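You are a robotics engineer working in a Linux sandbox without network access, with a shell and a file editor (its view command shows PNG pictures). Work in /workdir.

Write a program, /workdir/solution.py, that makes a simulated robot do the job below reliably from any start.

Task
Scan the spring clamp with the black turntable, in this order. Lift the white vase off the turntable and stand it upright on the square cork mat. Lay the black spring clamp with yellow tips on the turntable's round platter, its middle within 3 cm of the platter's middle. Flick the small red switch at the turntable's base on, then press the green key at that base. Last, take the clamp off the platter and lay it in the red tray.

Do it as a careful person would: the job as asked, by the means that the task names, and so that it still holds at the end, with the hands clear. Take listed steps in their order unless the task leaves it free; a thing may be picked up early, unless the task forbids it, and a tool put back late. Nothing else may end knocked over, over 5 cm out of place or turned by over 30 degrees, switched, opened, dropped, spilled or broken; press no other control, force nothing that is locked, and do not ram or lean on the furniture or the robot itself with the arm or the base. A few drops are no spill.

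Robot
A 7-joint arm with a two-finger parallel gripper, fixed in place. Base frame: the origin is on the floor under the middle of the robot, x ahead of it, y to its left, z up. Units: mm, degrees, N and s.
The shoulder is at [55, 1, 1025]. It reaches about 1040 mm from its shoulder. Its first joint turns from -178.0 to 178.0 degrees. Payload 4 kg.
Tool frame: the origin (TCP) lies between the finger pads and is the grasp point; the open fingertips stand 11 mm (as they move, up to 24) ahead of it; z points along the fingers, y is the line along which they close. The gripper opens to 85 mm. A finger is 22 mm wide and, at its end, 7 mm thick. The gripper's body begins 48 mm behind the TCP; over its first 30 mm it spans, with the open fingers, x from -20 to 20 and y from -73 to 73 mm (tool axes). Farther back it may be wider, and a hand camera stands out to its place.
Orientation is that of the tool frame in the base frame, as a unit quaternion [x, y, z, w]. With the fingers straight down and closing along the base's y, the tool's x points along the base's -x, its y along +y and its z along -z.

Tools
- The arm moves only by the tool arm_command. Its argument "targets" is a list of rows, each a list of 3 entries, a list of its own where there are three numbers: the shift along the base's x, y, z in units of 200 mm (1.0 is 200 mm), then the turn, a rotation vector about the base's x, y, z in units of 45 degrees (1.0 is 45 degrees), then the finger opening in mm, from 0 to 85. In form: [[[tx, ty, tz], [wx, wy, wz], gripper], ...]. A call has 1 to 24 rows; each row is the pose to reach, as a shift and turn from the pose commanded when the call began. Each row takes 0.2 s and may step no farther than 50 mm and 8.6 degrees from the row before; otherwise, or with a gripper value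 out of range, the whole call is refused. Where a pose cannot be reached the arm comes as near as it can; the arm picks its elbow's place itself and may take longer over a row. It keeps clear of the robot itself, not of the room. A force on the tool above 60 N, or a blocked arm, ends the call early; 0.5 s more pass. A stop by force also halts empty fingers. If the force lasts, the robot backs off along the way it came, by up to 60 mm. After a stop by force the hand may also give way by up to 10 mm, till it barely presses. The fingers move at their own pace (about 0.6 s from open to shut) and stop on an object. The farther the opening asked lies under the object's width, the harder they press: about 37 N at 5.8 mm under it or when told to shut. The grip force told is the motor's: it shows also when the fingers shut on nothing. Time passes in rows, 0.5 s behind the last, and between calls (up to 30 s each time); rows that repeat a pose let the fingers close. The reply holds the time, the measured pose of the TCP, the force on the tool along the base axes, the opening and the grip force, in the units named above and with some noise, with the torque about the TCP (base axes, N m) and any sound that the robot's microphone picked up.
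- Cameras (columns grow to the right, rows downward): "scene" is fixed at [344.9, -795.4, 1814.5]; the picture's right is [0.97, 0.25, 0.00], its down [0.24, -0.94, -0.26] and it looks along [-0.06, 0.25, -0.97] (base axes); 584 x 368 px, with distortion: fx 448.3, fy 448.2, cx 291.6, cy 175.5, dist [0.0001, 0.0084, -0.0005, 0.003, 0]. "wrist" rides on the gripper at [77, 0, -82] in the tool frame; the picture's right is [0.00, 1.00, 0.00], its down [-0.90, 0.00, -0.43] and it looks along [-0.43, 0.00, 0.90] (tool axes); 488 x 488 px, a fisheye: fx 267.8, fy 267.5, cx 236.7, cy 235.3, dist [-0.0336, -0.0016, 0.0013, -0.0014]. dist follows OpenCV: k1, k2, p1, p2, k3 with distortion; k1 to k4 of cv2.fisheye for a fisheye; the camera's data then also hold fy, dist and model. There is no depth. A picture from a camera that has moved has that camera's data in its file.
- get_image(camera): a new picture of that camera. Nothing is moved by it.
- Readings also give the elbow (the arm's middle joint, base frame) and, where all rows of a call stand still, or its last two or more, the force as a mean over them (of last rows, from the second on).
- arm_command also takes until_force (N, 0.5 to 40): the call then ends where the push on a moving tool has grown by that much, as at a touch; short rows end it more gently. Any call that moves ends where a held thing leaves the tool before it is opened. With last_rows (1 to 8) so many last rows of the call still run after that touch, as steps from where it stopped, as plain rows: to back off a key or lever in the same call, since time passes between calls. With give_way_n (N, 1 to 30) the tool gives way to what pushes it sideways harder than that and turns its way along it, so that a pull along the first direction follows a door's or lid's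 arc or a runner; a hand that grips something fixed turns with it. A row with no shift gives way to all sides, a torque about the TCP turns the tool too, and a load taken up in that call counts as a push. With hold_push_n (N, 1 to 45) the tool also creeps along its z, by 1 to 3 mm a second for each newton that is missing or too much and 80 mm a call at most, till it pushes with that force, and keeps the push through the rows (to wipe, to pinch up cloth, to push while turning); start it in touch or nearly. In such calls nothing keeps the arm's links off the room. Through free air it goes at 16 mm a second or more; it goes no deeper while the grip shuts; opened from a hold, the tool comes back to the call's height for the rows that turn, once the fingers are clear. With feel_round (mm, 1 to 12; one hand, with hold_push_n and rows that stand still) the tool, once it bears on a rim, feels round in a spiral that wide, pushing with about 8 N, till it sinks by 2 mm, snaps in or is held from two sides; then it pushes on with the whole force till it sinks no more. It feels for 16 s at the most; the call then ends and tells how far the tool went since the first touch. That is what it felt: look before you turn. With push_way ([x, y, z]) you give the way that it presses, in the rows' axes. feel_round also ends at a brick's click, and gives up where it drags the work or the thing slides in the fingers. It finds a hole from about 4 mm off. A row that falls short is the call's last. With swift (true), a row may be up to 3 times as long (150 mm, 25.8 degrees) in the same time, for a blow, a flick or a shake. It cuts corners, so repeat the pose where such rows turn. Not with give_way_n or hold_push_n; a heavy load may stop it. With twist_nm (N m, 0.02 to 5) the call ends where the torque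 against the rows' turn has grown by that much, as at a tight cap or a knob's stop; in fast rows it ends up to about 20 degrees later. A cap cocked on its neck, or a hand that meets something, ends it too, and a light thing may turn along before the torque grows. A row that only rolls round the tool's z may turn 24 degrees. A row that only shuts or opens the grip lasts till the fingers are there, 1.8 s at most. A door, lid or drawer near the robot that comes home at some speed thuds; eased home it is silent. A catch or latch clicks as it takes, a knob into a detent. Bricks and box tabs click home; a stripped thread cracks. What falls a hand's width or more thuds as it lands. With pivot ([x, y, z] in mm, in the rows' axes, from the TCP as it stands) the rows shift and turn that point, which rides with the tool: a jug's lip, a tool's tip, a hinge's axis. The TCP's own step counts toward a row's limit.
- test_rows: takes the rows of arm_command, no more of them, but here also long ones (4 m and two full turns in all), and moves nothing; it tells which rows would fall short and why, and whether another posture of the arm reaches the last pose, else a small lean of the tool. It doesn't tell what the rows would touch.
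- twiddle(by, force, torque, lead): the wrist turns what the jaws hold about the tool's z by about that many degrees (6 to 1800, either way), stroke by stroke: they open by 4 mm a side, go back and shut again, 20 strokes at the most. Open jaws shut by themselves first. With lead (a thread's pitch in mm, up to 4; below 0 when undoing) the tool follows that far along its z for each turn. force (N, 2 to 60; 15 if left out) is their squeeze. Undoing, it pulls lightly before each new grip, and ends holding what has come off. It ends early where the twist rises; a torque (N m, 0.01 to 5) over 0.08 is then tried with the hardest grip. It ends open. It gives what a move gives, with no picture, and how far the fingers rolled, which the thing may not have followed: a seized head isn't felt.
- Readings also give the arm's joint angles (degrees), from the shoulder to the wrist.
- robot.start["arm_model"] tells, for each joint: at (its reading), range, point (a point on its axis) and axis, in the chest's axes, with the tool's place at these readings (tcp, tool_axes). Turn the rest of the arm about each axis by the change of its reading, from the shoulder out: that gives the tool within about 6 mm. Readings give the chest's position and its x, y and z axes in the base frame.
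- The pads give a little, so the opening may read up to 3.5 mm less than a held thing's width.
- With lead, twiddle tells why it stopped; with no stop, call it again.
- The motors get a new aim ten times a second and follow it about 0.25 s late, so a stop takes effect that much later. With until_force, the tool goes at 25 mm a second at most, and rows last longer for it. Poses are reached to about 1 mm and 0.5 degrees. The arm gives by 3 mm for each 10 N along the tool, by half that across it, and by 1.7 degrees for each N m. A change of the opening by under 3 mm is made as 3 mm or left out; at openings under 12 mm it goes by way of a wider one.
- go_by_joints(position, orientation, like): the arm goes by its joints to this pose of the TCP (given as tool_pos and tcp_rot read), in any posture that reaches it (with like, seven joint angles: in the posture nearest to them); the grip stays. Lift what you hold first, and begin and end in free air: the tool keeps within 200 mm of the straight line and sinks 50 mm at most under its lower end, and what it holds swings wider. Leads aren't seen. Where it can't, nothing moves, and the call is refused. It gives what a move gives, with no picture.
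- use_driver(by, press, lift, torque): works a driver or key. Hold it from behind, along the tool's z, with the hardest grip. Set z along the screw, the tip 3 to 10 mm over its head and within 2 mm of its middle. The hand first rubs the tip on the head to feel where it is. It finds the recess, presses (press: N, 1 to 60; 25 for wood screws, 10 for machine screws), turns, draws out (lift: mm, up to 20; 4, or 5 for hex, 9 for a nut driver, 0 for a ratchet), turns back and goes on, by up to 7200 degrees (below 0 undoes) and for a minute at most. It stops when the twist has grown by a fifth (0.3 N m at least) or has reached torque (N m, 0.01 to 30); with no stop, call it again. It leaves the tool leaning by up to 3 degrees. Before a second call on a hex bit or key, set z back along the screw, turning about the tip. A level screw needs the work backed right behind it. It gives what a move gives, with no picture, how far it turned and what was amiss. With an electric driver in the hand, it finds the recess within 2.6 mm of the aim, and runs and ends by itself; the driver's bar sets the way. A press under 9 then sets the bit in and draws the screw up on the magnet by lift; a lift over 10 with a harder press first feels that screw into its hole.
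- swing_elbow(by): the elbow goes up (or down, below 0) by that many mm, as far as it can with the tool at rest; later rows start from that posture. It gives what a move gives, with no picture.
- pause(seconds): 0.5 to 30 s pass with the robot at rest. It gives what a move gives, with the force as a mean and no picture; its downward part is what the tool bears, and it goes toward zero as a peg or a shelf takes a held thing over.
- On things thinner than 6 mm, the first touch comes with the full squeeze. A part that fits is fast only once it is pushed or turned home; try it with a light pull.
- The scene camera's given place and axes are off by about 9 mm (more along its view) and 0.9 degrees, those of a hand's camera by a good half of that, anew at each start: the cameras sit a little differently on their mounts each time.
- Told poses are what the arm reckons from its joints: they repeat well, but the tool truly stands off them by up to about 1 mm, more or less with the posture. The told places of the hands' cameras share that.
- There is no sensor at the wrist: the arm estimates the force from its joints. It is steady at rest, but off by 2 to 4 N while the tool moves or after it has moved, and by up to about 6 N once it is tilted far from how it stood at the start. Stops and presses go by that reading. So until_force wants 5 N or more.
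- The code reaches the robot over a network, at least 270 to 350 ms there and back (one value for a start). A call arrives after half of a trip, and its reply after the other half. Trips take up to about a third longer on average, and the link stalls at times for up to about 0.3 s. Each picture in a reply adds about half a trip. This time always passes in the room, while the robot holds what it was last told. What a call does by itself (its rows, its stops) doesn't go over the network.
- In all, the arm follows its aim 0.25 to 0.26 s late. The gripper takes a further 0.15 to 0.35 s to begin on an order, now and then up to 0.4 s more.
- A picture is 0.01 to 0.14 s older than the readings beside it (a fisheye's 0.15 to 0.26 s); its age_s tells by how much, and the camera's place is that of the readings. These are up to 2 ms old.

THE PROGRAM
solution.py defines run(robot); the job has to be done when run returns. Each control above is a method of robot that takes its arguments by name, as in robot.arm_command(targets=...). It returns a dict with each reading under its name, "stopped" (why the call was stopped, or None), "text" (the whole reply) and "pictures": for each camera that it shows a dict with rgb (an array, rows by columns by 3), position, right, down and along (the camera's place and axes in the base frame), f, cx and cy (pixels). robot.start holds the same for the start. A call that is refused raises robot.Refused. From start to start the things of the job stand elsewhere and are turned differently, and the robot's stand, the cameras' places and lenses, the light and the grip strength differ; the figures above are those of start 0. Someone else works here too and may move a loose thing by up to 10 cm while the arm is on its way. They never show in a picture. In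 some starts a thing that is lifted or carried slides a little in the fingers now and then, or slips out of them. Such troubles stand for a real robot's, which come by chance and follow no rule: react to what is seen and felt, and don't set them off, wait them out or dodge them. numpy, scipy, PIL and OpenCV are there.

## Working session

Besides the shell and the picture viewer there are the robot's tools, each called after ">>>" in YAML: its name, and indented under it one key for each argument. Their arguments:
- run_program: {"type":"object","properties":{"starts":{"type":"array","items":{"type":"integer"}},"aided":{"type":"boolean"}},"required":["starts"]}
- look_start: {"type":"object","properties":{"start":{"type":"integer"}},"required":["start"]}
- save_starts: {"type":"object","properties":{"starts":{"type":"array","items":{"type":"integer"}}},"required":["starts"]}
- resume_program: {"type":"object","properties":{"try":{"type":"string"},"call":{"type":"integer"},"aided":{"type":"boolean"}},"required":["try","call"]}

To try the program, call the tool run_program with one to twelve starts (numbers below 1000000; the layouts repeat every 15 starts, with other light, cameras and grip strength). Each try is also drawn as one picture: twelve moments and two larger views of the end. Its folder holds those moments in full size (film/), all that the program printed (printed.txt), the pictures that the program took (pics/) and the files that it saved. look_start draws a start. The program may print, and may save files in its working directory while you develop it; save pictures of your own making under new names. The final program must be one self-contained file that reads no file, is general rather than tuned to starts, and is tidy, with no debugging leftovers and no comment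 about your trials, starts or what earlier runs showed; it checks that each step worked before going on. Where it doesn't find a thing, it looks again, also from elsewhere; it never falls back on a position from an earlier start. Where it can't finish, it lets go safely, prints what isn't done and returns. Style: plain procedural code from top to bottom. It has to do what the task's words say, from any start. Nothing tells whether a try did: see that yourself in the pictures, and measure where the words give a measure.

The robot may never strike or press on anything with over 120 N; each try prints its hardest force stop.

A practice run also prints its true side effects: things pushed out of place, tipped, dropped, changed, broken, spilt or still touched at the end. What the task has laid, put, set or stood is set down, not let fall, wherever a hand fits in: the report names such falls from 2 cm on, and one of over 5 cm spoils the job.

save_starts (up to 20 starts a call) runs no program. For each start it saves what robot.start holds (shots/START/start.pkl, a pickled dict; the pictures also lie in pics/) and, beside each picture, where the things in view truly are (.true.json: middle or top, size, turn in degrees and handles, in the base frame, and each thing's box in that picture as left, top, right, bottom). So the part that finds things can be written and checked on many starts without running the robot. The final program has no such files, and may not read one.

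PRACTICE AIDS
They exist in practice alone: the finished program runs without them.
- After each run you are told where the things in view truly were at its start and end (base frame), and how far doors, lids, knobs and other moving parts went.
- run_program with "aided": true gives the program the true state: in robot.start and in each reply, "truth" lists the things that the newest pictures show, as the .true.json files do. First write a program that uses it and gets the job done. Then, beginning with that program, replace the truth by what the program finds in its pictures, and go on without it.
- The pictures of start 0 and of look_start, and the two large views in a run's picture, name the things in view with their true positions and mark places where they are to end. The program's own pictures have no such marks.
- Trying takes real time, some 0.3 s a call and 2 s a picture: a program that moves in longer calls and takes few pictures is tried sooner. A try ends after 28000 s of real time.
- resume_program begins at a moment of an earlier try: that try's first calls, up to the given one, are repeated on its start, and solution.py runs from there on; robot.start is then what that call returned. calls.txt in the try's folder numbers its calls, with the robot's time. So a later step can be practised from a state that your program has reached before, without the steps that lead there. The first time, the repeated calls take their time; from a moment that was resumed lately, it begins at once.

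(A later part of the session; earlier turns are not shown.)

```bash
cd /workdir && cat dev/p4_job.py
```

```text
# ---------------------------------------------------------------- planning the grasps

APPROACH = 90.0
RELEASE_GAP = 11.0
VASE_WIDTH, HINGE_WIDTH, HANDLE_WIDTH = 66.0, 59.0, 16.0
VASE_SAG = (36, 64, 66), (92, 24, 0)        # at these openings the tapering vase hangs that much lower


def width_between_pads(name, grip):
    if name == "vase":
        return VASE_WIDTH
    return HINGE_WIDTH if abs(inverse(grip)[0][1]) < 20 else HANDLE_WIDTH


def backed_off(pose, distance):
    return shifted(pose, -distance * pose[1][:, 2])


def crowding(pose, opening, points, distances=(0, 30, 60, APPROACH)):
    """A cost for the hand's nearness to other things as it comes in along its fingers."""
    room = min(hand_clearance(backed_off(pose, d), opening, points) for d in distances)
    return 100.0 if room < 2 else max(25 - room, 0) / 4 + max(10 - room, 0) ** 2 / 2


def cheapest(options, extra_cost):
    """The best of (cost, choice) pairs, adding the costly extra term only where it can matter."""
    best = np.inf, None
    for cost, choice in sorted(options, key=lambda option: option[0]):
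        if cost >= min(best[0], 100):
            break
        cost += extra_cost(choice)
        if cost < best[0]:
            best = cost, choice
    return best


def vase_spot():
    """The mat's middle, or a little aside of it where the hand will need room for the clamp."""
    spot = world["mat"][0] + MAT[2] * UP
    if "clamp" in world:
        away = (spot - world["clamp"][0]) * [1, 1, 0]
        distance = np.linalg.norm(away)
        spot = spot + away / distance * np.clip(140 - distance, 0, 15)
    return spot


def plan_vase_placing(grip):
    """Upright; or, where the hand cannot turn a fallen vase that far, on its side and turned for a better grasp."""
    spot, points = vase_spot(), obstacles("vase", "mat")
    hand = compose(flat_pose(0, 0, 0, -bearing(grip[1][2])), inverse(grip))
    ways = [(0, flat_pose(*spot, yaw)) for yaw in range(0, 360, 10)]
    if fallen("vase", world["vase"]):
        ways += [(40 + abs(abs(wrap(yaw - radial(spot))) - 105) / 10,
                  compose(flat_pose(*(spot - 30 * heading(yaw)), yaw), ON_ITS_SIDE)) for yaw in range(0, 360, 10)]
    options, twist = [], wrist_twist(compose(world["vase"], inverse(grip)))
    for cost, way in ways:
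        pose = compose(way, hand)
        if lowest_point(pose, FULL_OPEN) > spot[2] + 8:
            cost += max(strain(pose), strain(shifted(pose, 60 * UP))) + abs(wrist_twist(pose) - twist) / 40
            options.append((cost, pose))
    return cheapest(options, lambda pose: crowding(pose, FULL_OPEN, points))


def plan_platter_placing(grip):
    spot = world["turntable"][0] + PLATTER_TOP * UP
    points = obstacles("clamp", "turntable")
    options = []
    for yaw in range(0, 360, 10):
        pose = compose(flat_pose(*(spot - turn(UP, yaw) @ CLAMP_MIDDLE), yaw), inverse(grip))
        options.append((max(strain(pose), strain(shifted(pose, 30 * UP))) + abs(wrap(yaw - radial(spot))) / 30, pose))
    return cheapest(options, lambda pose: crowding(pose, 75, points))


def plan_tray_placing(grip):
    """Along the tray and flat, or turned and leaning as little as the arm's reach demands."""
    tray = world["tray"]
    points = obstacles("clamp")
    across = heading(radial(tray[0]) - 90)
    options = []
    for end, skew, lean in itertools.product((0, 180), range(-20, 21, 5), range(0, 25, 2)):
        rotation = turn(across, lean) @ turn(UP, yaw_of(tray) + end + skew)
        load = SURFACE["clamp"] @ rotation.T @ tray[1]
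        low, high = load.min(axis=0), load.max(axis=0)
        room = np.min(np.array(TRAY[:2]) - TRAY_WALL - (high - low)[:2] / 2)
        spot = placed(tray, [*(-(low + high)[:2] / 2), TRAY_WALL + 3 - low[2]])
        pose = compose((spot, rotation), inverse(grip))
        if room > 4:
            cost = max(strain(pose), strain(shifted(pose, 45 * UP)))
            options.append((cost + 1.5 * lean + abs(skew) / 10 + 2 * max(10 - room, 0), pose))
    return cheapest(options, lambda pose: crowding(pose, width_between_pads("clamp", grip) + RELEASE_GAP, points))


def vase_grasps():
    """Poses with the middle of the pads on the vase's belly, where a slide does not loosen the grip."""
    belly = placed(world["vase"], VASE_BELLY)
    for swing, tilt in itertools.product(range(-75, 76, 15), (45, 50, 55)):
        rotation = tool_rotation(radial(belly) + swing, tilt)
        yield abs(swing) / 30 + (tilt - 45) / 5, (belly - rotation @ [3, 0, 3], rotation), FULL_OPEN


def fallen_vase_grasps():
    """Poses with the pads on both sides of the belly: best leaning far toward the vase's top, and
    rolled round its axis where it lies against something."""
    vase, points = world["vase"], obstacles("vase")
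    floor = placed(vase, SURFACE["vase"])[:, 2].min()
    for spin, tilt, roll, (opening, overlap) in itertools.product(
            (0, 180), range(45, 130, 10), (0, -15, 15, -28, 28, -38, 38), ((FULL_OPEN, 8), (73, 3))):
        rotation = tool_rotation(roll, tilt, spin)
        pose = compose(vase, ((44 + overlap) * UP - (fingertip_lead(66) - overlap) * rotation[:, 2], rotation))
        pinches_more = min(hand_clearance(pose, width, points) for width in (48, 60, 72)) < 2
        if lowest_point(pose, opening) > floor + 3 and not pinches_more:
            yield abs(tilt - 55) / 10 + spin / 30 + abs(roll) / 8 + (FULL_OPEN - opening) / 2, pose, opening


def clamp_grasps():
    """Poses with the pads on both sides of the clamp's hinge, where squeezing does not open it;
    or, for a clamp that lies against something, on both sides of one handle."""
    clamp = world["clamp"]
    floor = placed(clamp, SURFACE["clamp"] * [1, 1, 0])[:, 2].min()
    holds = [((78 - opening) ** 2 / 12 + ahead / 1.5, [CLAMP_PIVOT + ahead, 0, 2], 0, opening, HINGE_WIDTH)
             for opening in (78, 70, 65) for ahead in (0, 8, 16)]
    holds += [(33 + height, [*CLAMP_SLEEVE.mean(axis=0) * [1, side], height], -14 * side, 34, HANDLE_WIDTH)
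              for side in (-1, 1) for height in (2, 7)]
    for end, tilt, (cost, spot, slant, opening, width) in itertools.product((0, 180), range(0, 46, 5), holds):
        rotation = tool_rotation(end + slant, tilt)
        pad_corner = rotation @ [-11, 0, fingertip_lead(width - 5)]
        reach_ahead = np.interp(tilt, [0, 20, 30, 45], [11, 9, 5, 0])
        pose = compose(clamp, (spot - reach_ahead * heading(end + slant) - pad_corner, rotation))
        pose = shifted(pose, max(floor + 1.5 - lowest_point(pose, width - 5), 0) * UP)
        yield cost + abs(tilt - 25) / 8 + end / 90, pose, opening


def plan_grasp(name, plan_placing):
    """The grasp that is easiest both to take and to set down again."""
    on_turntable = placed(world[name], SURFACE[name])[:, 2].min() > world["bench"] + 45
    points = obstacles(name, "turntable") if on_turntable else obstacles(name)
    grasps = clamp_grasps if name == "clamp" else fallen_vase_grasps if fallen(name, world[name]) else vase_grasps
    options = [(cost + max(strain(pose), strain(shifted(pose, 40 * UP))), (pose, opening))
               for cost, pose, opening in grasps()]
    cost, grasp = cheapest(options, lambda grasp: crowding(*grasp, points)
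                           + min(plan_placing(compose(inverse(grasp[0]), world[name]))[0], 70))
    if cost >= 100:
        raise Trouble(f"the hand finds no way to grasp the {name}")
    return grasp


# ---------------------------------------------------------------- picking and placing

def holding():
    width = width_between_pads(*arm["held"])
    return 0.7 * width < arm["reading"]["width"] < width + 11


def slipped():
    return "left the tool" in str(arm["reading"]["stopped"]) or not holding()


def vase_loosened():
    reading = arm["reading"]
    gave_way = reading["finger_force"] < 12 or reading["width"] < arm["grip width"] - 2
    return arm["held"][0] == "vase" and (gave_way or slipped())


def catch_vase():
    """Where the vase has slid but is still well between the pads, raise it by as much.  True if so."""
    grip, width = arm["held"][1], set_opening(0)
    if not holding():
        return False
    slide = np.interp(width, *VASE_SAG) - np.interp(arm["grip width"], *VASE_SAG)
    arm["held"], arm["grip width"] = ("vase", (placed(grip, -slide * UP), grip[1])), width
    move(shifted(arm["aim"], max(slide, 0) * UP), 8)
    return True


def pick(name, plan_placing):
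    """Grasp and lift a thing, looking again at each stage of the approach."""
    grasp, opening = plan_grasp(name, plan_placing)
    set_opening(opening)
    grip = compose(inverse(grasp), world[name])
    if not travel(backed_off(grasp, APPROACH)):
        return False
    lying = fallen(name, world[name])           # then the hand's shadow hides its edges from close by
    for distance in (45, 0) if name == "vase" else (45, 0, None):
        expected = world[name]
        seen = update(look("wrist"), name) or lying
        steady = seen and difference(name, world[name], expected) < (12 if distance else 7)
        if steady and distance is not None:
            if name == "vase" and not lying:
                world[name] = world[name][0], expected[1]
            grasp = compose(world[name], inverse(grip))
            steady = move(backed_off(grasp, distance), 10, until_force=15)
        if not steady:
            move(backed_off(grasp, APPROACH), 15)
            return False
    arm["grip width"] = set_opening(0)
    arm["held"], arm["taken from"] = (name, compose(inverse(tool_pose()), world[name])), world[name]
    if holding():
        move(shifted(arm["aim"], 25 * UP), 8)
        if not (slipped() or vase_loosened()):
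            return True
    let_down(name)
    return False


def lower_until_touch(goal, name):
    """Lower the held thing till something bears it, and tell how far above the goal that was."""
    floor = resting(name, compose(goal, arm["held"][1]))[0][2]
    depth = 14 if name == "vase" else max(lowest_point(goal, arm["reading"]["width"]) - floor, 0) + 8
    near, deepest = shifted(goal, 14 * UP), shifted(goal, -depth * UP)
    for _ in range(4):
        before = felt_force()
        path = straight(arm["aim"], near, 6) if arm["aim"][0][2] > near[0][2] else []
        ended = follow(path + straight(path[-1] if path else arm["aim"], deepest, 1.5), until_force=9)
        height = tool_pose()[0][2] - goal[0][2]
        if ended or slipped() or height < 3 or felt_force()[2] - before[2] > 1.5:
            break
    return height


def let_go(name):
    """Open the fingers and draw them back the way they came."""
    world[name] = resting(name, compose(tool_pose(), arm["held"][1]))
    width = max(width_between_pads(*arm["held"]), arm["reading"]["width"])
    arm["held"] = None
    set_opening(FULL_OPEN if name == "vase" else min(width + RELEASE_GAP, FULL_OPEN))
    move(backed_off(arm["aim"], APPROACH), 15)


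def let_down(name):
    """Give a grasp up on the spot; whatever is still between the fingers is lowered first."""
    if set_opening(0) > 5:
        pose = compose(tool_pose(), arm["held"][1])
        lower_until_touch(shifted(tool_pose(), resting(name, pose)[0] - pose[0]), name)
    let_go(name)


def put_back(name):
    travel(shifted(compose(arm["taken from"], inverse(arm["held"][1])), 25 * UP))
    let_down(name)


def set_down(name, support, plan_placing):
    """Carry the held thing to its support, making sure to the last of both the support and the grip."""
    hover = {"mat": 24, "turntable": 24, "tray": 55}[support]
    looked_again = False
    for attempt in range(8):
        cost, goal = plan_placing(arm["held"][1])
        arrived = cost < 100 and travel(shifted(goal, hover * UP))
        if vase_loosened() and catch_vase():
            continue
        if slipped():
            return let_down(name)
        if not arrived:
            break
        view, expected = look("wrist"), world[support]
        slid = name == "clamp" and attempt < 4 and update_grip(view)
        in_sight = agreement(clear_sight(view, support), support, expected)[0] > 0.12
        found = (in_sight or not looked_again) and update(view, support)
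        moved = difference(support, world[support], expected) >= 7
        if not looked_again and (not found if in_sight else moved):
            locate(support)
            looked_again = True
        elif not moved and not slid:
            if lower_until_touch(goal, name) < 22 or attempt > 4 or slipped():
                return let_go(name)
            move(shifted(goal, (hover + 10) * UP), 8)
    put_back(name)


def transfer(name, support, plan_placing, in_place):
    """Bring a thing to its support, till it is seen to lie there."""
    misses = 0
    for _ in range(10):
        locate(name, from_two_sides=misses > 1)
        if in_place():
            return
        misses += 1
        if pick(name, plan_placing):
            set_down(name, support, plan_placing)
            misses = 0
    raise Trouble(f"the {name} could not be brought to the {support}")


def vase_on_mat():
    foot = local(world["mat"], world["vase"][0])
    return world["vase"][1][2, 2] > 0.98 and np.abs(foot[:2]).max() < 25


def clamp_on_platter(tolerance=9):
    middle = local(world["turntable"], placed(world["clamp"], CLAMP_MIDDLE))
    return np.hypot(*middle[:2]) < tolerance and middle[2] > HOUSING[2]


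def clamp_in_tray():
    points = local(world["tray"], placed(world["clamp"], SURFACE["clamp"]))
    return np.all(np.abs(points[:, :2]) < np.array(TRAY[:2]) + 2) and points[:, 2].max() < TRAY[2] + 8


# ---------------------------------------------------------------- the controls

def look_at_controls():
    """Fix the turntable's pose from in front of it, and return that view."""
    set_opening(FULL_OPEN)
    for _ in range(3):
        expected = world["turntable"]
        target = placed(expected, [-100, 20, 40])
        travel(viewpoint(target, 210, wrap(yaw_of(expected) - radial(target)), 35))
        view = look("wrist")
        if not update(view, "turntable"):
            locate("turntable")
        elif difference("turntable", world["turntable"], expected) < 25:
            return view
    raise Trouble("the turntable's controls cannot be made out")


def under_lever(depth, swing):
    """The open hand on its side with its lower fingertip under the lever, turned toward straight out by a swing."""
    turntable = world["turntable"]
    tip = placed(turntable, SWITCH_PIVOT + [-24, 0, -21.5])
    azimuth = yaw_of(turntable) + np.clip(wrap(radial(tip) - yaw_of(turntable)), -swing, swing)
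    options = []
    for spin in (-90, 90):
        rotation = tool_rotation(azimuth, 55, spin)
        edge = rotation @ [0, -np.sign(rotation[2, 1]) * FULL_OPEN / 2, fingertip_lead(FULL_OPEN)]
        options.append((tip + (8 + depth) * heading(azimuth) - edge, rotation))
    return min(options, key=lambda pose: abs(wrist_twist(pose)))


def flick_lever(depth, stiff):
    """Slip one fingertip under the lever and lift till it snaps over."""
    inward = world["turntable"][1][:, 0]
    braced = stiff or np.linalg.norm(wrist_offset(under_lever(depth, 0))) > STRONG_REACH
    under = under_lever(depth, 15 if braced else 0)
    before = shifted(under, -18 * inward + 3 * UP)
    if not travel(backed_off(before, 50)) or braced and not brace(backed_off(before, 50)):
        return
    if move(before, 10, until_force=15):
        move(under, 3, until_force=10)
        clicks = arm["clicks"]
        for lift in range(7, 37, 3):            # the arm gives way under a stiff lever
            moved = move(shifted(under, lift * UP - 0.2 * min(lift, 14) * inward), 2)
            risen = tool_pose()[0][2] - under[0][2]
            if not moved or arm["clicks"] > clicks or risen > 22 or risen < lift - 14:
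                break
        move((tool_pose()[0] - 4 * UP, under[1]), 8)
        move(shifted(arm["aim"], -20 * inward), 8)
    move(backed_off(before, 60))


def push_key():
    """Push the key straight in with the tips of the shut fingers.  True if it clicked."""
    set_opening(0)
    turntable = world["turntable"]
    inward = turntable[1][:, 0]
    rotation = tool_rotation(yaw_of(turntable), 50)
    touching = placed(turntable, KEY_FACE) - rotation @ [11, 0, fingertip_lead(0)], rotation
    before = shifted(touching, -8 * inward)
    if not travel(backed_off(before, 40)):
        return False
    clicks = arm["clicks"]
    moved = update(look("wrist"), "clamp") and not clamp_on_platter(14)
    if not moved and move(before, 10, rest=2, until_force=15):
        unloaded, pushes_since_click = felt_force(), 0
        for depth in np.arange(1, 30, 1.5):
            move(shifted(touching, depth * inward), 2, rest=2)
            pushes_since_click += arm["clicks"] > clicks
            force, advance = (unloaded - felt_force()) @ inward, (tool_pose()[0] - touching[0]) @ inward
            if force > (8 if pushes_since_click > 2 else 42) or advance > 11:
                break
        move(shifted(before, -15 * inward), 8)
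    move(backed_off(before, 60))
    return arm["clicks"] > clicks


# ---------------------------------------------------------------- the job

def stand_vase_on_mat():
    transfer("vase", "mat", plan_vase_placing, vase_on_mat)


def lay_clamp_on_platter():
    transfer("clamp", "turntable", plan_platter_placing, clamp_on_platter)


def ready_to_scan():
    """A view of the controls, with the clamp seen to lie in the platter's middle still."""
    view = look_at_controls()
    if not (update(view, "clamp") and clamp_on_platter(11)):
        lay_clamp_on_platter()
        view = look_at_controls()
    return view


def switch_on():
    for attempt, depth in enumerate((0, 2, 4, 1)):
        if switch_is_on(ready_to_scan()):
            return
        flick_lever(depth, stiff=attempt > 0)
    if not switch_is_on(look_at_controls()):
        raise Trouble("the switch does not stay on")


def press_key():
    for attempt in range(4):
        if attempt:
            ready_to_scan()
        if push_key():
            return
    raise Trouble("the key does not click")


def lay_clamp_in_tray():
    set_opening(FULL_OPEN)
    transfer("clamp", "tray", plan_tray_placing, clamp_in_tray)


STEPS = (("finding the things", survey),
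         ("standing the vase on the mat", stand_vase_on_mat),
         ("laying the clamp on the platter", lay_clamp_on_platter),
         ("flicking the switch on", switch_on),
         ("pressing the key", press_key),
         ("laying the clamp in the tray", lay_clamp_in_tray),
         ("checking that the vase still stands on the mat", stand_vase_on_mat))


def withdraw():
    """Put back whatever is still held, and raise the hand clear."""
    if arm["held"]:
        put_back(arm["held"][0])
    travel(aloft(arm["aim"]))


def run(robot):
    arm.update(robot=robot, reading=robot.start, opening=FULL_OPEN, held=None, clicks=0)
    arm["shoulder"] = np.array(robot.start["chest position"]) + [*robot.start["arm_model"]["point"][0][:2], 0]
    arm["aim"], arm["camera error"] = tool_pose(), small_pose(np.zeros(6))
    world.clear()
    world["bench"] = BENCH_HEIGHT_GUESS
    for index, (_, step) in enumerate(STEPS):
        try:
            step()
        except (Trouble, robot.Refused) as trouble:
            print(f"Stopped: {trouble}.  Not done: {'; '.join(title for title, _ in STEPS[index:])}.")
            break
    else:
        print("Done: the vase stands on the mat, the clamp was scanned and lies in the tray.")
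    withdraw()
```

```bash
cd /workdir && cat dev/p3_look.py; cat dev/p9_debug.py; cat dev/p8_slip.py
```

```text
# ---------------------------------------------------------------- looking

LOOSE_THINGS = ("tray", "mat", "clamp", "vase")


def look(camera):
    view = make_view(arm["robot"].get_image(camera=camera)["pictures"][camera])
    if arm["held"]:
        world[arm["held"][0]] = compose(tool_pose(), arm["held"][1])
    if camera == "scene":
        return view
    view["pose"] = compose(view["told"], arm["camera error"])
    return without_hand(view, tool_pose(), arm["reading"]["width"])


def clear_sight(view, name):
    """The view less the vase and the clamp where they may hide the thing sought, and less
    the false edges that the turntable's marks would give the clamp's black arms."""
    others = [other for other in ("vase", "clamp") if other != name and other in world]
    view = without(view, [shape for other in others for shape in shapes_of(other, world[other])], 3)
    if name == "clamp" and "turntable" in world:
        dark = view["colours"]["dark"].copy()
        for shape in shapes_of("turntable", world["turntable"]):
            paint(dark, project(view, shape), 1)
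        view["colours"] = dict(view["colours"], dark=dark)
    return view


def resting(name, pose):
    """The pose laid level on the surface that lies under it."""
    if fallen(name, pose):
        upright = flat_pose(*placed(pose, VASE_BELLY), bearing(pose[1][:, 2]))
        return compose(resting(name, upright), ON_ITS_SIDE)
    rise = 0.0
    for support, (half_x, half_y, top) in (("mat", MAT), ("tray", (*TRAY[:2], TRAY_WALL)), ("turntable", HOUSING)):
        if name in ("vase", "clamp") and support in world:
            x, y = np.abs(local(world[support], pose[0])[:2])
            if x < half_x and y < half_y:
                rise = PLATTER_TOP if support == "turntable" and np.hypot(x, y) < PLATTER_RADIUS + 5 else top
    return flat_pose(*pose[0][:2], world["bench"] + rise, yaw_of(pose))


def difference(name, a, b):
    """About how far a thing's edge lies from where it was."""
    swing = 0 if name == "vase" else turn_between(name, yaw_of(a), yaw_of(b))
    return np.linalg.norm(a[0] - b[0]) + swing + 60 * np.linalg.norm(a[1][:, 2] - b[1][:, 2])


def best_fit(views, name, starts, freedom, least_met=0.6, least_in_sight=0.35):
    """The fit that the pictures bear out best, or None if they bear out none."""
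    if name == "turntable":
        least_met -= 0.15           # its shadow blurs its lower edges
    best = 0, None
    for start in starts:
        pose = fit_outline(views, name, start, freedom)
        in_sight, met, marks = np.transpose([agreement(view, name, pose) for view in views])
        if in_sight.min() > least_in_sight and met.min() > least_met and marks.sum() > best[0]:
            best = marks.sum(), pose
    return best[1]


def search(view, name, centre, reach):
    """Likely poses round a place, on the bench and on whatever else the thing may rest."""
    poses = []
    for rise in (0, PLATTER_TOP) if name in ("vase", "clamp") else (0,):
        place = np.append(centre[:2], world["bench"] + rise)
        poses += rough_poses(view, name, place, reach)
        if name == "vase":
            poses += [compose(pose, ON_ITS_SIDE) for pose in rough_poses(view, "fallen vase", place, reach)]
    return [resting(name, pose) for pose in poses if abs(resting(name, pose)[0][2] - pose[0][2]) < 15]


def fit_marks(views, turntables, camera_freedom, turntable_freedom):
    """The camera's error and the turntable's pose that best explain the white marks, or None."""
    marks = [white_marks(view, turntable) for view, turntable in zip(views, turntables)]
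    if sum(len(screws) + len(dots) / 2 for screws, _, dots in marks) < 3 * len(views):
        return None
    start = resting("turntable", turntables[0])

    def unpack(values):
        return (compose(arm["camera error"], small_pose(values[:6] * camera_freedom)),
                nudged(start, values[6:] * turntable_freedom))

    def errors(values):
        error, turntable = unpack(values)
        return np.concatenate([mark_errors(compose(view["told"], error), view["pinhole"], seen, turntable)
                               for view, seen in zip(views, marks)] + [0.4 * values])

    fit = least_squares(errors, np.zeros(12), loss="soft_l1", f_scale=0.5)
    return unpack(fit.x) if np.median(np.abs(fit.fun[:-12])) < 0.8 else None


def update(view, name):
    """Find a thing in the hand's picture, where it was or as far off as someone may have moved it."""
    view, expected = clear_sight(view, name), world[name]
    pose = best_fit([view], name, [expected], LEVEL, 0.8, 0.08)
    if pose is None:
        pose = best_fit([view], name, [expected] + search(view, name, expected[0], 140), LEVEL)
    if pose is None:
        pose = best_fit([view], name, [expected], LEVEL, 0.55, 0.08)
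        if pose is None or difference(name, pose, expected) > 5:
            return False
    if name == "turntable":
        fit = fit_marks([view], [pose], 0.001, (5, 5, 0.01, 0.01, 0.01, 1))
        pose = pose if fit is None else fit[1]
    world[name] = pose
    return True


def update_grip(view):
    """Allow for how the clamp has slid in the fingers; of a held vase the camera sees too little."""
    pose = best_fit([clear_sight(view, "clamp")], "clamp", [world["clamp"]], IN_HAND, 0.5, 0.08)
    if pose is None or difference("clamp", pose, world["clamp"]) < 6:
        return False
    arm["held"] = "clamp", compose(inverse(tool_pose()), pose)
    return True


def update_neighbours(view, name):
    for other in LOOSE_THINGS:
        if other != name and other in world and not (arm["held"] and arm["held"][0] == other):
            near = np.linalg.norm(world[other][0] - view["pose"][0]) < 400
            if near and agreement(clear_sight(view, other), other, world[other])[0] > 0.8:
                update(view, other)


def spot(view, name, centre, reach):
    """Find a thing roughly, anywhere round a place."""
    if name == "vase" and name not in world:
        centre, reach = world["turntable"][0], 140
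    view = clear_sight(view, name)
    pose = best_fit([view], name, search(view, name, centre, reach), ANY_HEIGHT, 0.75)
    if pose is not None:
        world[name] = resting(name, pose)
    return pose is not None


def hunt(name):
    """Seek a thing all over: with the fixed camera, then with both from several places of the arm."""
    scene = look("scene")
    if spot(scene, name, arm["shoulder"], 1050):
        return
    middle = on_plane(scene["pose"], scene["pinhole"], [scene["pinhole"][:2, 2]], world["bench"])[0]
    direction = radial(world["turntable"][0] if "turntable" in world else middle)
    for swing in (0, -35, 35, -70, 70):
        target = arm["shoulder"] + 620 * heading(direction + swing)
        target[2] = world["bench"]
        travel(viewpoint(target, 470))
        if spot(look("wrist"), name, target, 450) or spot(look("scene"), name, arm["shoulder"], 1050):
            return
    if name not in world:
        raise Trouble(f"the {name} is nowhere to be seen")


def locate(name, from_two_sides=False):
    """Look at a thing from close by; where it does not seem to lie level, also from a second side."""
    for attempt in range(4):
        if attempt or name not in world:
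            hunt(name)
        views = []
        for azimuth, slant in ((0, 10), (45 if attempt % 2 else -45, 25)):
            target = placed(world[name], SURFACE[name][:, 2].mean() * UP)
            travel(viewpoint(target, (300 if name == "turntable" else 240) + 30 * attempt, azimuth, slant))
            view = look("wrist")
            world[name] = resting(name, world[name])
            found = update(view, name)
            views.append(clear_sight(view, name))
            level = name not in ("vase", "clamp") or agreement(views[-1], name, world[name])[1] > 0.72
            if found and level and not from_two_sides:
                update_neighbours(view, name)
                return
        starts = [world[name]] + search(views[-1], name, world[name][0], 140)
        pose = best_fit(views, name, starts, ANY_POSE if name in ("vase", "clamp") else LEVEL, 0.55)
        if pose is not None:
            world[name] = resting(name, pose) if difference(name, pose, resting(name, pose)) < 8 else pose
            return
    raise Trouble(f"the {name} cannot be made out")


def calibrate():
    """See the turntable from four sides: that gives its pose, the bench's height and the camera's error."""
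    views, turntables = [], []
    for azimuth, slant, distance, aside in ((-55, 15, 300, 60), (0, -5, 260, 0), (55, 15, 300, -60), (20, 38, 290, 0)):
        centre = world["turntable"][0] + PLATTER_TOP * UP
        travel(viewpoint(centre + aside * heading(radial(centre) + azimuth + 90), distance, azimuth, slant))
        view = clear_sight(look("wrist"), "turntable")
        pose = best_fit([view], "turntable", search(view, "turntable", centre, 140), ANY_HEIGHT)
        if pose is not None:
            views.append(view)
            turntables.append(pose)
            world["turntable"] = resting("turntable", pose)
        if "vase" not in world:
            spot(view, "vase", centre, 140)
    fit = len(views) > 2 and fit_marks(views, turntables, (4, 4, 8, 0.5, 0.5, 0.5), (40, 40, 3, 0.01, 0.01, 10))
    if fit:
        arm["camera error"], world["turntable"] = fit
        world["bench"] = world["turntable"][0][2]
    return bool(fit)


def survey():
    hunt("turntable")
    scene = look("scene")
    for name in LOOSE_THINGS:
        spot(scene, name, arm["shoulder"], 1050)
    for _ in range(3):
        if calibrate():
            break
        hunt("turntable")
    else:
        raise Trouble("the turntable cannot be made out")
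    for name in ("tray", "clamp", "mat"):
        locate(name)


def switch_is_on(view):
    """Whether the lever's red tip stands up, and no longer down."""
    tips = placed(world["turntable"], [SWITCH_PIVOT + turn([0, 1, 0], angle) @ [-22, 0, 0] for angle in (-25, 25)])
    down, up = sample(cv2.blur(view["colours"]["red"], (3, 3)), project(view, tips)[None])[0]
    return up > 0.5 > down


# ================================================================ DEBUG (practice builds only)
import pickle, time as _time
_NAMES = dict(vase='plaster vase model', mat='cork box liner', clamp='spring clamp', tray='reject tray', turntable='scanner platter')
_D = dict(dump=[], truth=None, depth=0)
def log(*a):
    print('%6.1f' % arm['reading']['time'], ' ' * _D['depth'], *a, file=open('log.txt', 'a'))
def _true(name):
    T = _D['truth'] or []
    for t in T:
        if t['name'] == _NAMES[name]:
            if name == 'turntable':
                tt = [k for k in T if k['name'] == 'scanner turntable']
                return flat_pose(t['top'][0], t['top'][1], 720, (tt[0]['yaw'] if tt else t['yaw']) + 90), 0
            c = np.array(t['centre']); z = t['foot_top_z'][0]
            if name == 'clamp':
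                c = c - 21.8 * heading(t['yaw'] + 90); z = t['centre'][2] - 12
            return flat_pose(c[0], c[1], z, t['yaw']), t['tilt']
def _show(name):
    if name not in world: return 'none'
    p = world[name]; s = '%s yaw %.0f tilt %.0f' % (p[0].round(1), yaw_of(p), np.degrees(np.arccos(min(p[1][2, 2], 1))))
    t = _true(name)
    if t and name == 'vase':
        c = [k for k in _D['truth'] if k['name'] == _NAMES[name]][0]['centre']
        s += ' ERR %s 0.0 tt %s' % ((placed(p, [0, 0, 50]) - c).round(1), t[1])
    elif t: s += ' ERR %s %.1f tt %s' % ((p[0] - t[0][0]).round(1), 0 if name == 'vase' else turn_between(name, yaw_of(p), yaw_of(t[0])), t[1])
    return s
class _Spy:
    def __init__(self, robot): self.robot = robot
    def __getattr__(self, key):
        item = getattr(self.robot, key)
        if key in ('start', 'Refused'): return item
        def call(**kw):
            try: r = item(**kw)
            except self.robot.Refused as e:
                log('REFUSED', key, e); raise
            if key == 'get_image':
                _D['truth'] = r.get('truth')
                pic = dict(r['pictures'][kw['camera']]); pic['rgb'] = cv2.imencode('.jpg', pic['rgb'], [1, 97])[1]
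                _D['dump'].append(dict(cam=pic, truth=r.get('truth'), tool=tool_pose(), width=arm['reading']['width'], held=arm['held'], world=dict(world), error=arm['camera error']))
                log('pic', len(_D['dump']) - 1, kw['camera'])
            else:
                if key != 'arm_command': log('POSTURE', key, np.round(r['joint angles']))
                if r.get('stopped'): log('stop:', r['stopped'][:90], r['wrist_force'], r['tool_pos'], r['width'])
                if 'short' in r['text']: log('SHORT', [l for l in r['text'].split('\n') if 'short' in l][0][-120:], np.round(r['joint angles']))
                if r.get('heard'): log('heard', r['heard'])
            return r
        return call
def _wrap(name, after):
    inner = globals()[name]
    def outer(*a, **k):
        _D['depth'] += 1
        try: r = inner(*a, **k)
        finally: _D['depth'] -= 1
        s = after(r, *a)
        if s: log(name, s)
        return r
    globals()[name] = outer
_wrap('update', lambda r, v, n: '%s %s q%s %s' % (n, 'ok' if r else 'NOTFOUND', np.round(agreement(clear_sight(v, n), n, world[n])[:2], 2), _show(n)))
_wrap('update_grip', lambda r, v: str(r) + ' ' + _show(arm['held'][0]) + ' q%s w %s' % (np.round(agreement(clear_sight(v, arm['held'][0]), arm['held'][0], world[arm['held'][0]])[:2], 2), arm['reading']['width']))
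_wrap('spot', lambda r, v, n, *a: '%s %s %s' % (n, 'ok' if r else 'NOTFOUND', _show(n)))
_wrap('locate', lambda r, n: n + ' ' + _show(n))
_wrap('calibrate', lambda r: '%s %s cam %s' % (r, _show('turntable'), arm['camera error'][0].round(1)))
_wrap('travel', lambda r, g: '%s %s %s elbow z %.0f' % ('ok' if r else 'FAILED', tool_pose()[0].round(), np.round(arm['reading']['joint angles']).astype(int), arm['reading']['elbow'][2]))
_wrap('plan_grasp', lambda r, n, p: '%s %s open %s tilt %.0f twist %.0f room %.0f' % (n, r[0][0].round(), r[1], np.degrees(np.arccos(-r[0][1][2, 2])), wrist_twist(r[0]), hand_clearance(r[0], r[1], obstacles(n, 'turntable') if world[n][0][2] > 770 else obstacles(n))))
_wrap('pick', lambda r, n, p: '%s %s w %s f %s' % (n, 'ok' if r else 'FAILED', arm['reading']['width'], arm['reading']['finger_force']))
_wrap('lower_until_touch', lambda r, g, n: '%s height %.1f lean %.0f force %s' % (n, r, np.degrees(np.arccos(min(1, compose(g, arm['held'][1])[1][2, 2]))), felt_force()))
_wrap('switch_is_on', lambda r, v: str(r))
_wrap('brace', lambda r, g: '%s %s elbow z %.0f off %s' % (r, np.round(arm['reading']['joint angles']).astype(int), arm['reading']['elbow'][2], (tool_pose()[0] - g[0]).round(1)))
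_wrap('push_key', lambda r: str(r))
_wrap('let_down', lambda r, n: 'LETDOWN ' + n)
_wrap('move', lambda r, *a: '%s %s' % (tool_pose()[0].round(1), felt_force()) if len(a) > 1 and a[1] <= 3 else None)
_run = run
def run(robot):
    t0 = _time.process_time()
    try: _run(_Spy(robot))
    finally:
        log('END cpu %.0f' % (_time.process_time() - t0))
        pickle.dump(_D['dump'], open('dump.pkl', 'wb'))
_wrap('catch_vase', lambda r: 'SLIDE %s w %s f %s %s' % (r, arm['reading']['width'], arm['reading']['finger_force'], tool_pose()[0].round()))


# ================================================================ recovery test: open the grip for a moment in mid-carry
_set_down2 = set_down; _todo = []
def set_down(name, support, plan_placing):
    if _todo and name == 'vase':
        f = _todo.pop()
        cost, goal = plan_placing(arm['held'][1])
        path = free_path(shifted(goal, 24 * UP))
        k = max(int(f * len(path)), 4)
        if k > 24: follow(path[:k - 24])
        part, base = path[max(k - 24, 0):k], arm['aim']
        part += part[-1:] * 2
        rows = [[((p - base[0]) / 200).tolist(), (Rotation.from_matrix(r @ base[1].T).as_rotvec(degrees=True) / 45).tolist(),
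                 70.0 if i >= len(part) - 6 and i < len(part) - 1 else 0.0] for i, (p, r) in enumerate(part)][-24:]
        if len(part) > 24:
            follow(part[:-24]); base = arm['aim']; part = part[-24:]
            rows = [[((p - base[0]) / 200).tolist(), (Rotation.from_matrix(r @ base[1].T).as_rotvec(degrees=True) / 45).tolist(), row[2]] for (p, r), row in zip(part, rows)]
        remember(arm['robot'].arm_command(targets=rows)); arm['aim'] = tool_pose()
        look('wrist')
        log('SLIPTEST', f, tool_pose()[0].round(), arm['reading']['width'], _show('vase'))
        if not (vase_loosened() and catch_vase()) and slipped():
            return let_down(name)
        look('wrist'); log('CAUGHT', _show('vase'))
    return _set_down2(name, support, plan_placing)
def _back():
    locate('vase')
    for _ in range(3):
        if pick('vase', plan_vase_placing): break
        locate('vase')
    grip = arm['held'][1]; spot = _HOME[0]
    hand = compose(flat_pose(0, 0, 0, -bearing(grip[1][2])), inverse(grip))
    goal = compose(flat_pose(*spot, radial(spot) + 30 * np.sign(wrist_twist(tool_pose()))), hand)
    travel(shifted(goal, 25 * UP)); lower_until_touch(goal, 'vase'); let_go('vase')
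_HOME = []
def _test():
    locate('vase'); _HOME.append(world['vase'][0])
    for i, f in enumerate(_SLIPS):
        if i: _back()
        _todo.append(f); stand_vase_on_mat(); print('slip at', f, 'then', _show('vase'))
    raise Trouble('end of test')
STEPS = (STEPS[0], ('test', _test))
```

```bash
cd /workdir && cat dev/p1_vision.py; cat dev/lean.py; cat dev/chk.py; cat dev/ed.py
```

```text
# ---------------------------------------------------------------- pictures

def tube(start, end, height, radii):
    """A bar with rounded ends that lies level between two points."""
    ball = np.vstack([ring(np.cos(a), np.sin(a), 8) for a in np.radians([-70, -35, 0, 35, 70])]) * radii
    return np.vstack([ball + [*point, height] for point in (start, end)])


def lever(angle):
    return box_corners([-26.5, -7, -2], [0, 7, 3]) @ turn([0, 1, 0], angle).T + SWITCH_PIVOT


def block(half_x, half_y, height):
    return box_corners([-half_x, -half_y, 0], [half_x, half_y, height])


def clamp_parts():
    parts = [("yellow", box_corners([57.5, -7.4, 12], [75.6, 7.4, 24.5]))]
    for side in ([1, 1], [1, -1]):
        spine = CLAMP_ARM * side
        parts += [("yellow", tube(*(CLAMP_SLEEVE * side), 12, [8.5, 8.2, 13.3]))]
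        parts += [("dark", tube(a, b, 12.8, [7.5, 7.5, 11.3])) for a, b in zip(spine, spine[1:])]
    return parts


def turntable_parts():
    half_x, half_y, height = HOUSING
    housing = np.vstack([box_corners([-x, -y, 7.5], [x, y, top]) for x, y, top in (
        (half_x, half_y - 6, 47), (half_x - 6, half_y, 47), (half_x - 8, half_y - 8, height))])
    platter = np.vstack([ring(PLATTER_RADIUS, z) for z in (height, PLATTER_TOP)])
    key = np.vstack([ring(9.7, depth, 12)[:, ::-1] for depth in (0, 12)]) + KEY_FACE
    return [("dark", housing), ("dark", platter), ("red", lever(-25)), ("green", key)]


# Each thing as convex parts of one colour.
PARTS = {
    "turntable": turntable_parts(),
    "mat": [("cork", block(*MAT))],
    "tray": [("red", block(*TRAY))],
    "clamp": clamp_parts(),
    "vase": [("white", np.vstack([ring(r, z, 32) for z, r in VASE_PROFILE[span]]))
             for span in (np.s_[:-1], np.s_[-2:])],
}
PARTS["fallen vase"] = [(colour, placed(ON_ITS_SIDE, points)) for colour, points in PARTS["vase"]]
FACES = {name: [ConvexHull(points).equations for _, points in parts] for name, parts in PARTS.items()}


def ramp(values, zero, one):
    return np.clip((values - zero) / (one - zero), 0, 1)


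def colour_evidence(rgb):
    """For each colour, how much each pixel of a white-balanced picture looks like it, from 0 to about 1."""
    red, green, blue = cv2.split(rgb)
    value = rgb.max(axis=2)
    chroma = value - rgb.min(axis=2)
    saturation = chroma / (value + 0.03)
    hue = wrap(cv2.cvtColor(rgb, cv2.COLOR_RGB2HSV)[..., 0])
    lit = ramp(chroma, 0.05, 0.12)
    return {
        "dark": ramp(value, 0.7, 0.25) * ramp(chroma, 0.3, 0.12),
        "white": 2 * rgb.min(axis=2),
        "red": ramp((red - np.maximum(green, blue)) / (red + 0.03), 0.15, 0.55) * ramp(hue, 22, 14) * lit,
        "green": ramp((green - np.maximum(red, blue)) / (green + 0.03), 0.1, 0.35) * lit,
        "yellow": 1.3 * ramp(1.5 * np.minimum(red, green) - 0.5 * red - blue, 0, 0.45),
        "cork": ramp(saturation, 0.15, 0.45) * ramp(hue, 12, 20) * ramp(hue, 46, 39) * lit,
    }


def make_view(picture):
    """A picture freed of its lens's distortion and colour cast, with what the searches need."""
    rgb = picture["rgb"].astype(np.float32) / 255
    lens = np.array([[picture["f"], 0, picture["cx"]], [0, picture["fy"], picture["cy"]], [0, 0, 1]])
    distortion = np.asarray(picture["dist"], float)
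    valid = np.ones(rgb.shape[:2], np.float32)
    if picture["model"] == "fisheye":
        size = (int(2.7 * picture["f"]),) * 2
        pinhole = np.array([[picture["f"], 0, size[0] / 2], [0, picture["f"], size[1] / 2], [0, 0, 1]])
        maps = cv2.fisheye.initUndistortRectifyMap(lens, distortion, np.eye(3), pinhole, size, cv2.CV_32FC1)
        rows, columns = np.indices(valid.shape)
        valid[np.hypot(columns - picture["cx"], rows - picture["cy"]) > 0.94 * picture["f"]] = 0
    else:
        size, pinhole = rgb.shape[1::-1], lens
        maps = cv2.initUndistortRectifyMap(lens, distortion, np.eye(3), pinhole, size, cv2.CV_32FC1)
    value = rgb.max(axis=2)
    plain = (valid > 0) & (rgb.min(axis=2) > 0.72 * value)
    white = np.median(rgb[plain & (value >= 0.8 * np.percentile(value[plain], 93))], axis=0)
    rgb = cv2.remap(rgb / white, *maps, cv2.INTER_LINEAR, borderMode=cv2.BORDER_REPLICATE)
    told = np.array(picture["position"], float), np.column_stack([picture[k] for k in ("right", "down", "along")])
    return {"told": told, "pose": told, "pinhole": pinhole,
            "grey": cv2.GaussianBlur(rgb.mean(axis=2), (0, 0), 1.0),
            "colours": colour_evidence(cv2.GaussianBlur(rgb, (0, 0), 0.6)),
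            "visible": (cv2.remap(valid, *maps, cv2.INTER_LINEAR) > 0.99).astype(np.float32)}


def project(view, points):
    seen = local(view["pose"], points)
    return seen[..., :2] / np.maximum(seen[..., 2:], 15) * np.diag(view["pinhole"])[:2] + view["pinhole"][:2, 2]


def on_plane(camera, pinhole, pixels, height):
    """Where the lines of sight through the pixels meet level planes."""
    rays = np.c_[pixels, np.ones(len(pixels))] @ np.linalg.inv(pinhole).T @ camera[1].T
    return camera[0] + rays * ((height - camera[0][2]) / rays[:, 2])[:, None]


def paint(canvas, pixels, value=255):
    hull = cv2.convexHull(np.round(np.clip(pixels, -4000, 4000) * 16).astype(np.int32))
    cv2.fillConvexPoly(canvas, hull, value, cv2.LINE_8, 4)


def without(view, shapes, margin):
    """The view with the pixels that show these convex shapes left out."""
    covered = np.zeros(view["grey"].shape, np.uint8)
    for points in shapes:
        paint(covered, project(view, points))
    covered = cv2.dilate(covered, np.ones((2 * margin + 1,) * 2, np.uint8))
    return dict(view, visible=view["visible"] * (covered == 0))


def shapes_of(name, pose):
    return [placed(pose, points) for _, points in PARTS[name]]


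def without_hand(view, pose, opening):
    boxes = np.delete(hand_boxes(opening), [1, 2], axis=0)
    boxes[0, 0, 2] = -120
    return without(view, [placed(pose, box_corners(*box)) for box in boxes], 6)


# ---------------------------------------------------------------- finding a thing in pictures

SYMMETRY = {"turntable": 360, "clamp": 360, "tray": 180, "mat": 90, "vase": 10, "fallen vase": 360}
# How far a fit may stray, in x, y, z and round them.
LEVEL = (40, 40, 0.01, 0.01, 0.01, 30)
ANY_HEIGHT = (40, 40, 20, 0.5, 0.5, 30)
ANY_POSE = (30, 30, 15, 12, 12, 20)
IN_HAND = (10, 10, 0.01, 0.01, 0.01, 1)


def sample(image, pixels):
    return cv2.remap(image, pixels.astype(np.float32), None, cv2.INTER_LINEAR)


def turn_between(name, a, b):
    """The smallest turn that takes a thing from one heading to one that looks like the other."""
    period = SYMMETRY[name]
    return np.abs((a - b + period / 2) % period - period / 2)


def rough_poses(view, name, centre, reach, count=5):
    """Likely poses of a thing that stands at the centre's height, from a top view of the picture."""
    cell, half = 4.0, 48
    offsets = np.arange(-reach // cell - half, reach // cell + half + 1) * cell
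    grid = np.dstack([*np.meshgrid(offsets, offsets), np.zeros((len(offsets),) * 2)]) + centre
    yaws = np.arange(0, SYMMETRY[name], 10)
    scores = np.zeros((len(yaws), *grid.shape[:2]), np.float32)
    for colour in dict(PARTS[name]):
        parts = [points for shade, points in PARTS[name] if shade == colour]
        pixels = project(view, grid + np.vstack(parts)[:, 2].mean() * UP)
        evidence, shown = sample(view["colours"][colour], pixels) - 0.5, sample(view["visible"], pixels)
        if colour == "white" and shown.any():       # only what is brighter than the bench counts in full
            evidence -= np.percentile(evidence[shown > 0], 70)
            evidence = np.maximum(evidence, 0.15 * evidence)
        evidence *= shown
        for score, yaw in zip(scores, yaws):
            inside = np.zeros((2 * half + 1,) * 2, np.uint8)
            for points in parts:
                paint(inside, (points @ turn(UP, yaw).T)[:, :2] / cell + half, 1)
            around = cv2.dilate(inside, np.ones((9, 9))) - cv2.dilate(inside, np.ones((3, 3)))
            weight = min(inside.sum() / 80, 1)
            score += weight * cv2.filter2D(evidence, -1, inside / inside.sum() - around / around.sum())
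    scores[:, np.linalg.norm(grid - centre, axis=2) > reach] = -9
    poses = []
    for _ in range(count):
        layer, row, column = np.unravel_index(scores.argmax(), scores.shape)
        poses.append(flat_pose(*grid[row, column], yaws[layer]))
        alike = turn_between(name, yaws, yaws[layer]) < 35
        scores[alike, max(row - 6, 0):row + 7, max(column - 6, 0):column + 7] = -9
    return poses


def hidden(faces, points, eye):
    """Which points lie behind, or deep in, the convex body with these faces."""
    rays = (eye - points) / np.linalg.norm(eye - points, axis=1, keepdims=True)
    slopes = rays @ faces[:, :3].T + 1e-9
    crossings = -(points @ faces[:, :3].T + faces[:, 3]) / slopes
    entry = np.where(slopes < 0, crossings, -np.inf).max(axis=1)
    return np.where(slopes > 0, crossings, np.inf).min(axis=1) > np.maximum(entry, 0) + 2


def outline_points(view, name, colour, pose):
    """Points of a thing along the outline of one of its colours in the picture, and the normals there."""
    covered = np.zeros(view["grey"].shape, np.uint8)
    points, normals = [], []
    for corners in [points for shade, points in PARTS[name] if shade == colour]:
        pixels = np.clip(project(view, placed(pose, corners)), -4000, 4000)
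        paint(covered, pixels)
        loop = cv2.convexHull(pixels.astype(np.float32), returnPoints=False).ravel()
        loop = np.append(loop, loop[0])
        sides = np.diff(pixels[loop], axis=0)
        ends = np.append(0, np.cumsum(np.linalg.norm(sides, axis=1) + 1e-6))
        count = int(np.clip(ends[-1] / 3, 8, 160))
        stations = (np.arange(count) + 0.5) * ends[-1] / count
        side = np.searchsorted(ends, stations) - 1
        points.append(np.column_stack([np.interp(stations, ends, axis) for axis in corners[loop].T]))
        normals.append(sides[side, ::-1] * [1, -1] / np.diff(ends)[side, None])
    points, normals = np.vstack(points), np.vstack(normals)
    keep = sample(covered, (project(view, placed(pose, points)) + 2 * normals)[None])[0] < 128
    for (shade, _), faces in zip(PARTS[name], FACES[name]):
        if shade != colour:
            keep &= ~hidden(faces, points, local(pose, view["pose"][0]))
    return points[keep], normals[keep]


def trace_edges(view, name, pose, span):
    """Seek the edge of each colour across the thing's expected outline, within so many steps of it."""
    traces = []
    for colour in dict(PARTS[name]):
        points, normals = outline_points(view, name, colour, pose)
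        if len(points) == 0:
            continue
        pixels = project(view, placed(pose, points))
        depth = np.maximum(local(view["pose"], placed(pose, points))[:, 2:], 40)
        step = np.maximum(0.8 * view["pinhole"][0, 0] / depth, 1)
        offsets = np.arange(-span - 3, span + 4)
        lines = pixels[:, None] + (step * normals)[:, None] * offsets[:, None]
        profile, shown = (sample(image, lines) for image in (view["colours"][colour], view["visible"]))
        drop = (profile[:, :-4] + profile[:, 1:-3] - profile[:, 3:-1] - profile[:, 4:]) / 2
        drop *= np.minimum(shown[:, :-4], shown[:, 4:]) > 0.99
        before, peak, after = drop[:, :-2], drop[:, 1:-1], drop[:, 2:]
        appeal = np.sqrt(np.maximum(peak, 0)) * (peak >= np.maximum(before, after)) / (1 + (offsets[3:-3] / span) ** 2)
        best = np.arange(len(points)), appeal.argmax(axis=1)
        offset = best[1] - span + (after - before)[best] / (2 * np.maximum(2 * peak - before - after, 1e-3)[best])
        seen = shown[:, span:span + 7].min(axis=1) > 0.99
        found = (appeal[best] > 0) & (peak[best] > (0.08 if colour == "white" else 0.25))
        traces.append({"view": view, "points": points[found], "across": (normals / step)[found],
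                       "edges": (pixels + offset[:, None] * step * normals)[found], "total": len(points),
                       "seen": seen.sum(), "matched": (seen & found & (np.abs(offset) < 2)).sum()})
    return traces


def nudged(pose, values):
    shift, rotation = small_pose(values)
    return pose[0] + shift, rotation @ pose[1]


def fit_outline(views, name, start, freedom):
    """Move a thing's pose till its outline lies on the edges in the pictures."""
    def errors(values):
        pose = nudged(start, values * freedom)
        return np.concatenate([((project(t["view"], placed(pose, t["points"])) - t["edges"]) * t["across"]).sum(axis=1)
                               for t in traces] + [values])

    values = np.zeros(6)
    for span in (14, 10, 6, 4, 3):
        traces = [t for view in views for t in trace_edges(view, name, nudged(start, values * freedom), span)]
        values = least_squares(errors, values, loss="cauchy", f_scale=span / 4, max_nfev=12).x
    return nudged(start, values * freedom)


def agreement(view, name, pose):
    """How much of the main colour's outline is in sight, how much of that is met, and a mark for all colours."""
    traces = trace_edges(view, name, pose, 3)
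    main = traces[0] if traces else {"seen": 0, "matched": 0, "total": 1}
    return (main["seen"] / main["total"], main["matched"] / max(main["seen"], 1),
            sum(t["matched"] / (t["total"] + 20) for t in traces))


# ---------------------------------------------------------------- the turntable's white marks

def white_marks(view, turntable):
    """Pixels of the housing's corner screws and of the platter's dots, and the screws' places."""
    grey = view["grey"]
    spots = cv2.morphologyEx(grey, cv2.MORPH_TOPHAT, cv2.getStructuringElement(cv2.MORPH_ELLIPSE, (25, 25)))
    count, labels, boxes, _ = cv2.connectedComponentsWithStats(((spots > 0.17) & (grey - spots < 0.5)).astype(np.uint8))
    screws, places, dots = [], [], []
    for label in range(1, count):
        left, top, width, height, area = boxes[label]
        if area < 4 or max(width, height) > 30:
            continue
        window = np.s_[top:top + height, left:left + width]
        weights = np.maximum(spots[window] - 0.5 * spots[window].max(), 0) * (labels[window] == label)
        if view["visible"][window].min() == 0 or weights.sum() == 0:
            continue
        rows, columns = np.indices(weights.shape)
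        pixel = np.array([left + np.average(columns, weights=weights), top + np.average(rows, weights=weights)])
        at_screws, at_dots = local(turntable, on_plane(view["pose"], view["pinhole"], [pixel, pixel],
                                                       turntable[0][2] + np.array([SCREW[2], DOT_HEIGHT])))
        if np.linalg.norm(np.abs(at_screws) - SCREW) < 9:
            screws.append(pixel)
            places.append(SCREW * np.sign(at_screws))
        elif abs(np.hypot(*at_dots[:2]) - DOT_RADIUS) < 7:
            dots.append(pixel)
    return tuple(np.reshape(items, (-1, size)) for items, size in ((screws, 2), (places, 3), (dots, 2)))


def mark_errors(camera, pinhole, marks, turntable):
    """How far the marks lie, in the turntable's planes, from where they belong."""
    screws, places, dots = marks
    screws = local(turntable, on_plane(camera, pinhole, screws, turntable[0][2] + SCREW[2]))
    dots = local(turntable, on_plane(camera, pinhole, dots, turntable[0][2] + DOT_HEIGHT))
    angles = np.arctan2(dots[:, 1], dots[:, 0]) * DOT_COUNT
    uneven = np.angle(np.exp(1j * angles) * np.conj(np.exp(1j * angles).sum())) / DOT_COUNT
    return np.r_[(screws - places)[:, :2].ravel(), np.hypot(dots[:, 0], dots[:, 1]) - DOT_RADIUS, uneven * DOT_RADIUS]


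def small_pose(values):
    return np.array(values[:3]), Rotation.from_rotvec(values[3:], degrees=True).as_matrix()
import sys,pickle,glob
sys.path.insert(0,'/workdir/dev')
from S import *
def cases(runs):
    for r in runs:
        for d in pickle.load(open(r+'/dump.pkl','rb')):
            if 'case' in d:
                cam=dict(d['cam']); cam['rgb']=cv2.imdecode(cam['rgb'],1); d['rgb']=cam['rgb']
                v=make_view(cam); v['pose']=compose(v['told'],d['error']); d['view']=without_hand(v,d['tool'],d['width'])
                yield d
if __name__=='__main__':
    ims=[]
    for d in cases(sys.argv[1:]):
        v=d['view']; im=np.clip(v['colours']['white']*110,0,255).astype(np.uint8); im=cv2.cvtColor(im,8); im[v['visible']==0,0]=120
        true=compose(d['tool'],d['held'][1]); pts,_=outline_points(v,'vase','white',true)
        for p in project(v,placed(true,pts))[::3]: cv2.circle(im,tuple(int(x) for x in p),1,(0,0,255),-1)
        im=im[230:670,160:560].copy(); cv2.putText(im,str(d['case'])+' %.2f %.2f'%agreement(v,'vase',true)[:2],(5,20),0,.6,(0,255,255),2); ims.append(im)
    ims=ims[:15]
    cv2.imwrite('/tmp/m.png',np.vstack([np.hstack(ims[i:i+5]) for i in range(0,15,5)]))
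"""One line a try, then only the unusual lines of its log."""
import sys,re,numpy as np
for r in sys.argv[1:]:
    L=open(r+'/log.txt').read().split('\n'); print('==',r,L[-2].strip()[:30],'|',' '.join('%s:%s'%(m[0][0],m[1]) for m in re.findall(r'lower_until_touch (\w+) height (\S+)','\n'.join(L))),'lean',re.findall(r'lean (\d+)','\n'.join(L))[-1:],'cal',re.findall(r'calibrate.*ERR (\[.*?\] \S+)','\n'.join(L)),'room',re.findall(r'room (\d+)','\n'.join(L))[1:2],'elbow',min(map(int,re.findall(r'elbow z (\d+)','\n'.join(L)))))
    for l in L:
        m=re.search(r'ERR \[(.*?)\] (\S+) tt (\S+)',l); big=False
        if m and ' spot ' not in l:
            e=np.array(m[1].split(),float); big=np.linalg.norm(e)>4.5 or float(m[2])>3 or (float(m[3])>5 and ' tray' not in l)
        if big or re.search(r'NOTFOUND|FAILED|SHORT|REFUSED|LETDOWN|go_by|thud|False.*cam|push_key False',l) or ('stop:' in l and 'as much as was asked' not in l): print('  ',re.sub(r' +',' ',l)[:165])
H='/workdir/dev/p0_head.py';V='/workdir/dev/p1_vision.py';M='/workdir/dev/p2_move.py';A='/workdir/dev/p3_aided.py';L='/workdir/dev/p3_look.py';J='/workdir/dev/p4_job.py'
def sub(f,a,b):
    s=open(f).read(); assert s.count(a)>=1,(f,a); open(f,'w').write(s.replace(a,b))
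def redef(f,name,new):
    s=open(f).read(); i=s.index('def '+name+'(')
    j=s.find('\n\n\n',i); j=len(s.rstrip()) if j<0 else j
    open(f,'w').write(s[:i]+new.strip('\n')+s[j:])
```

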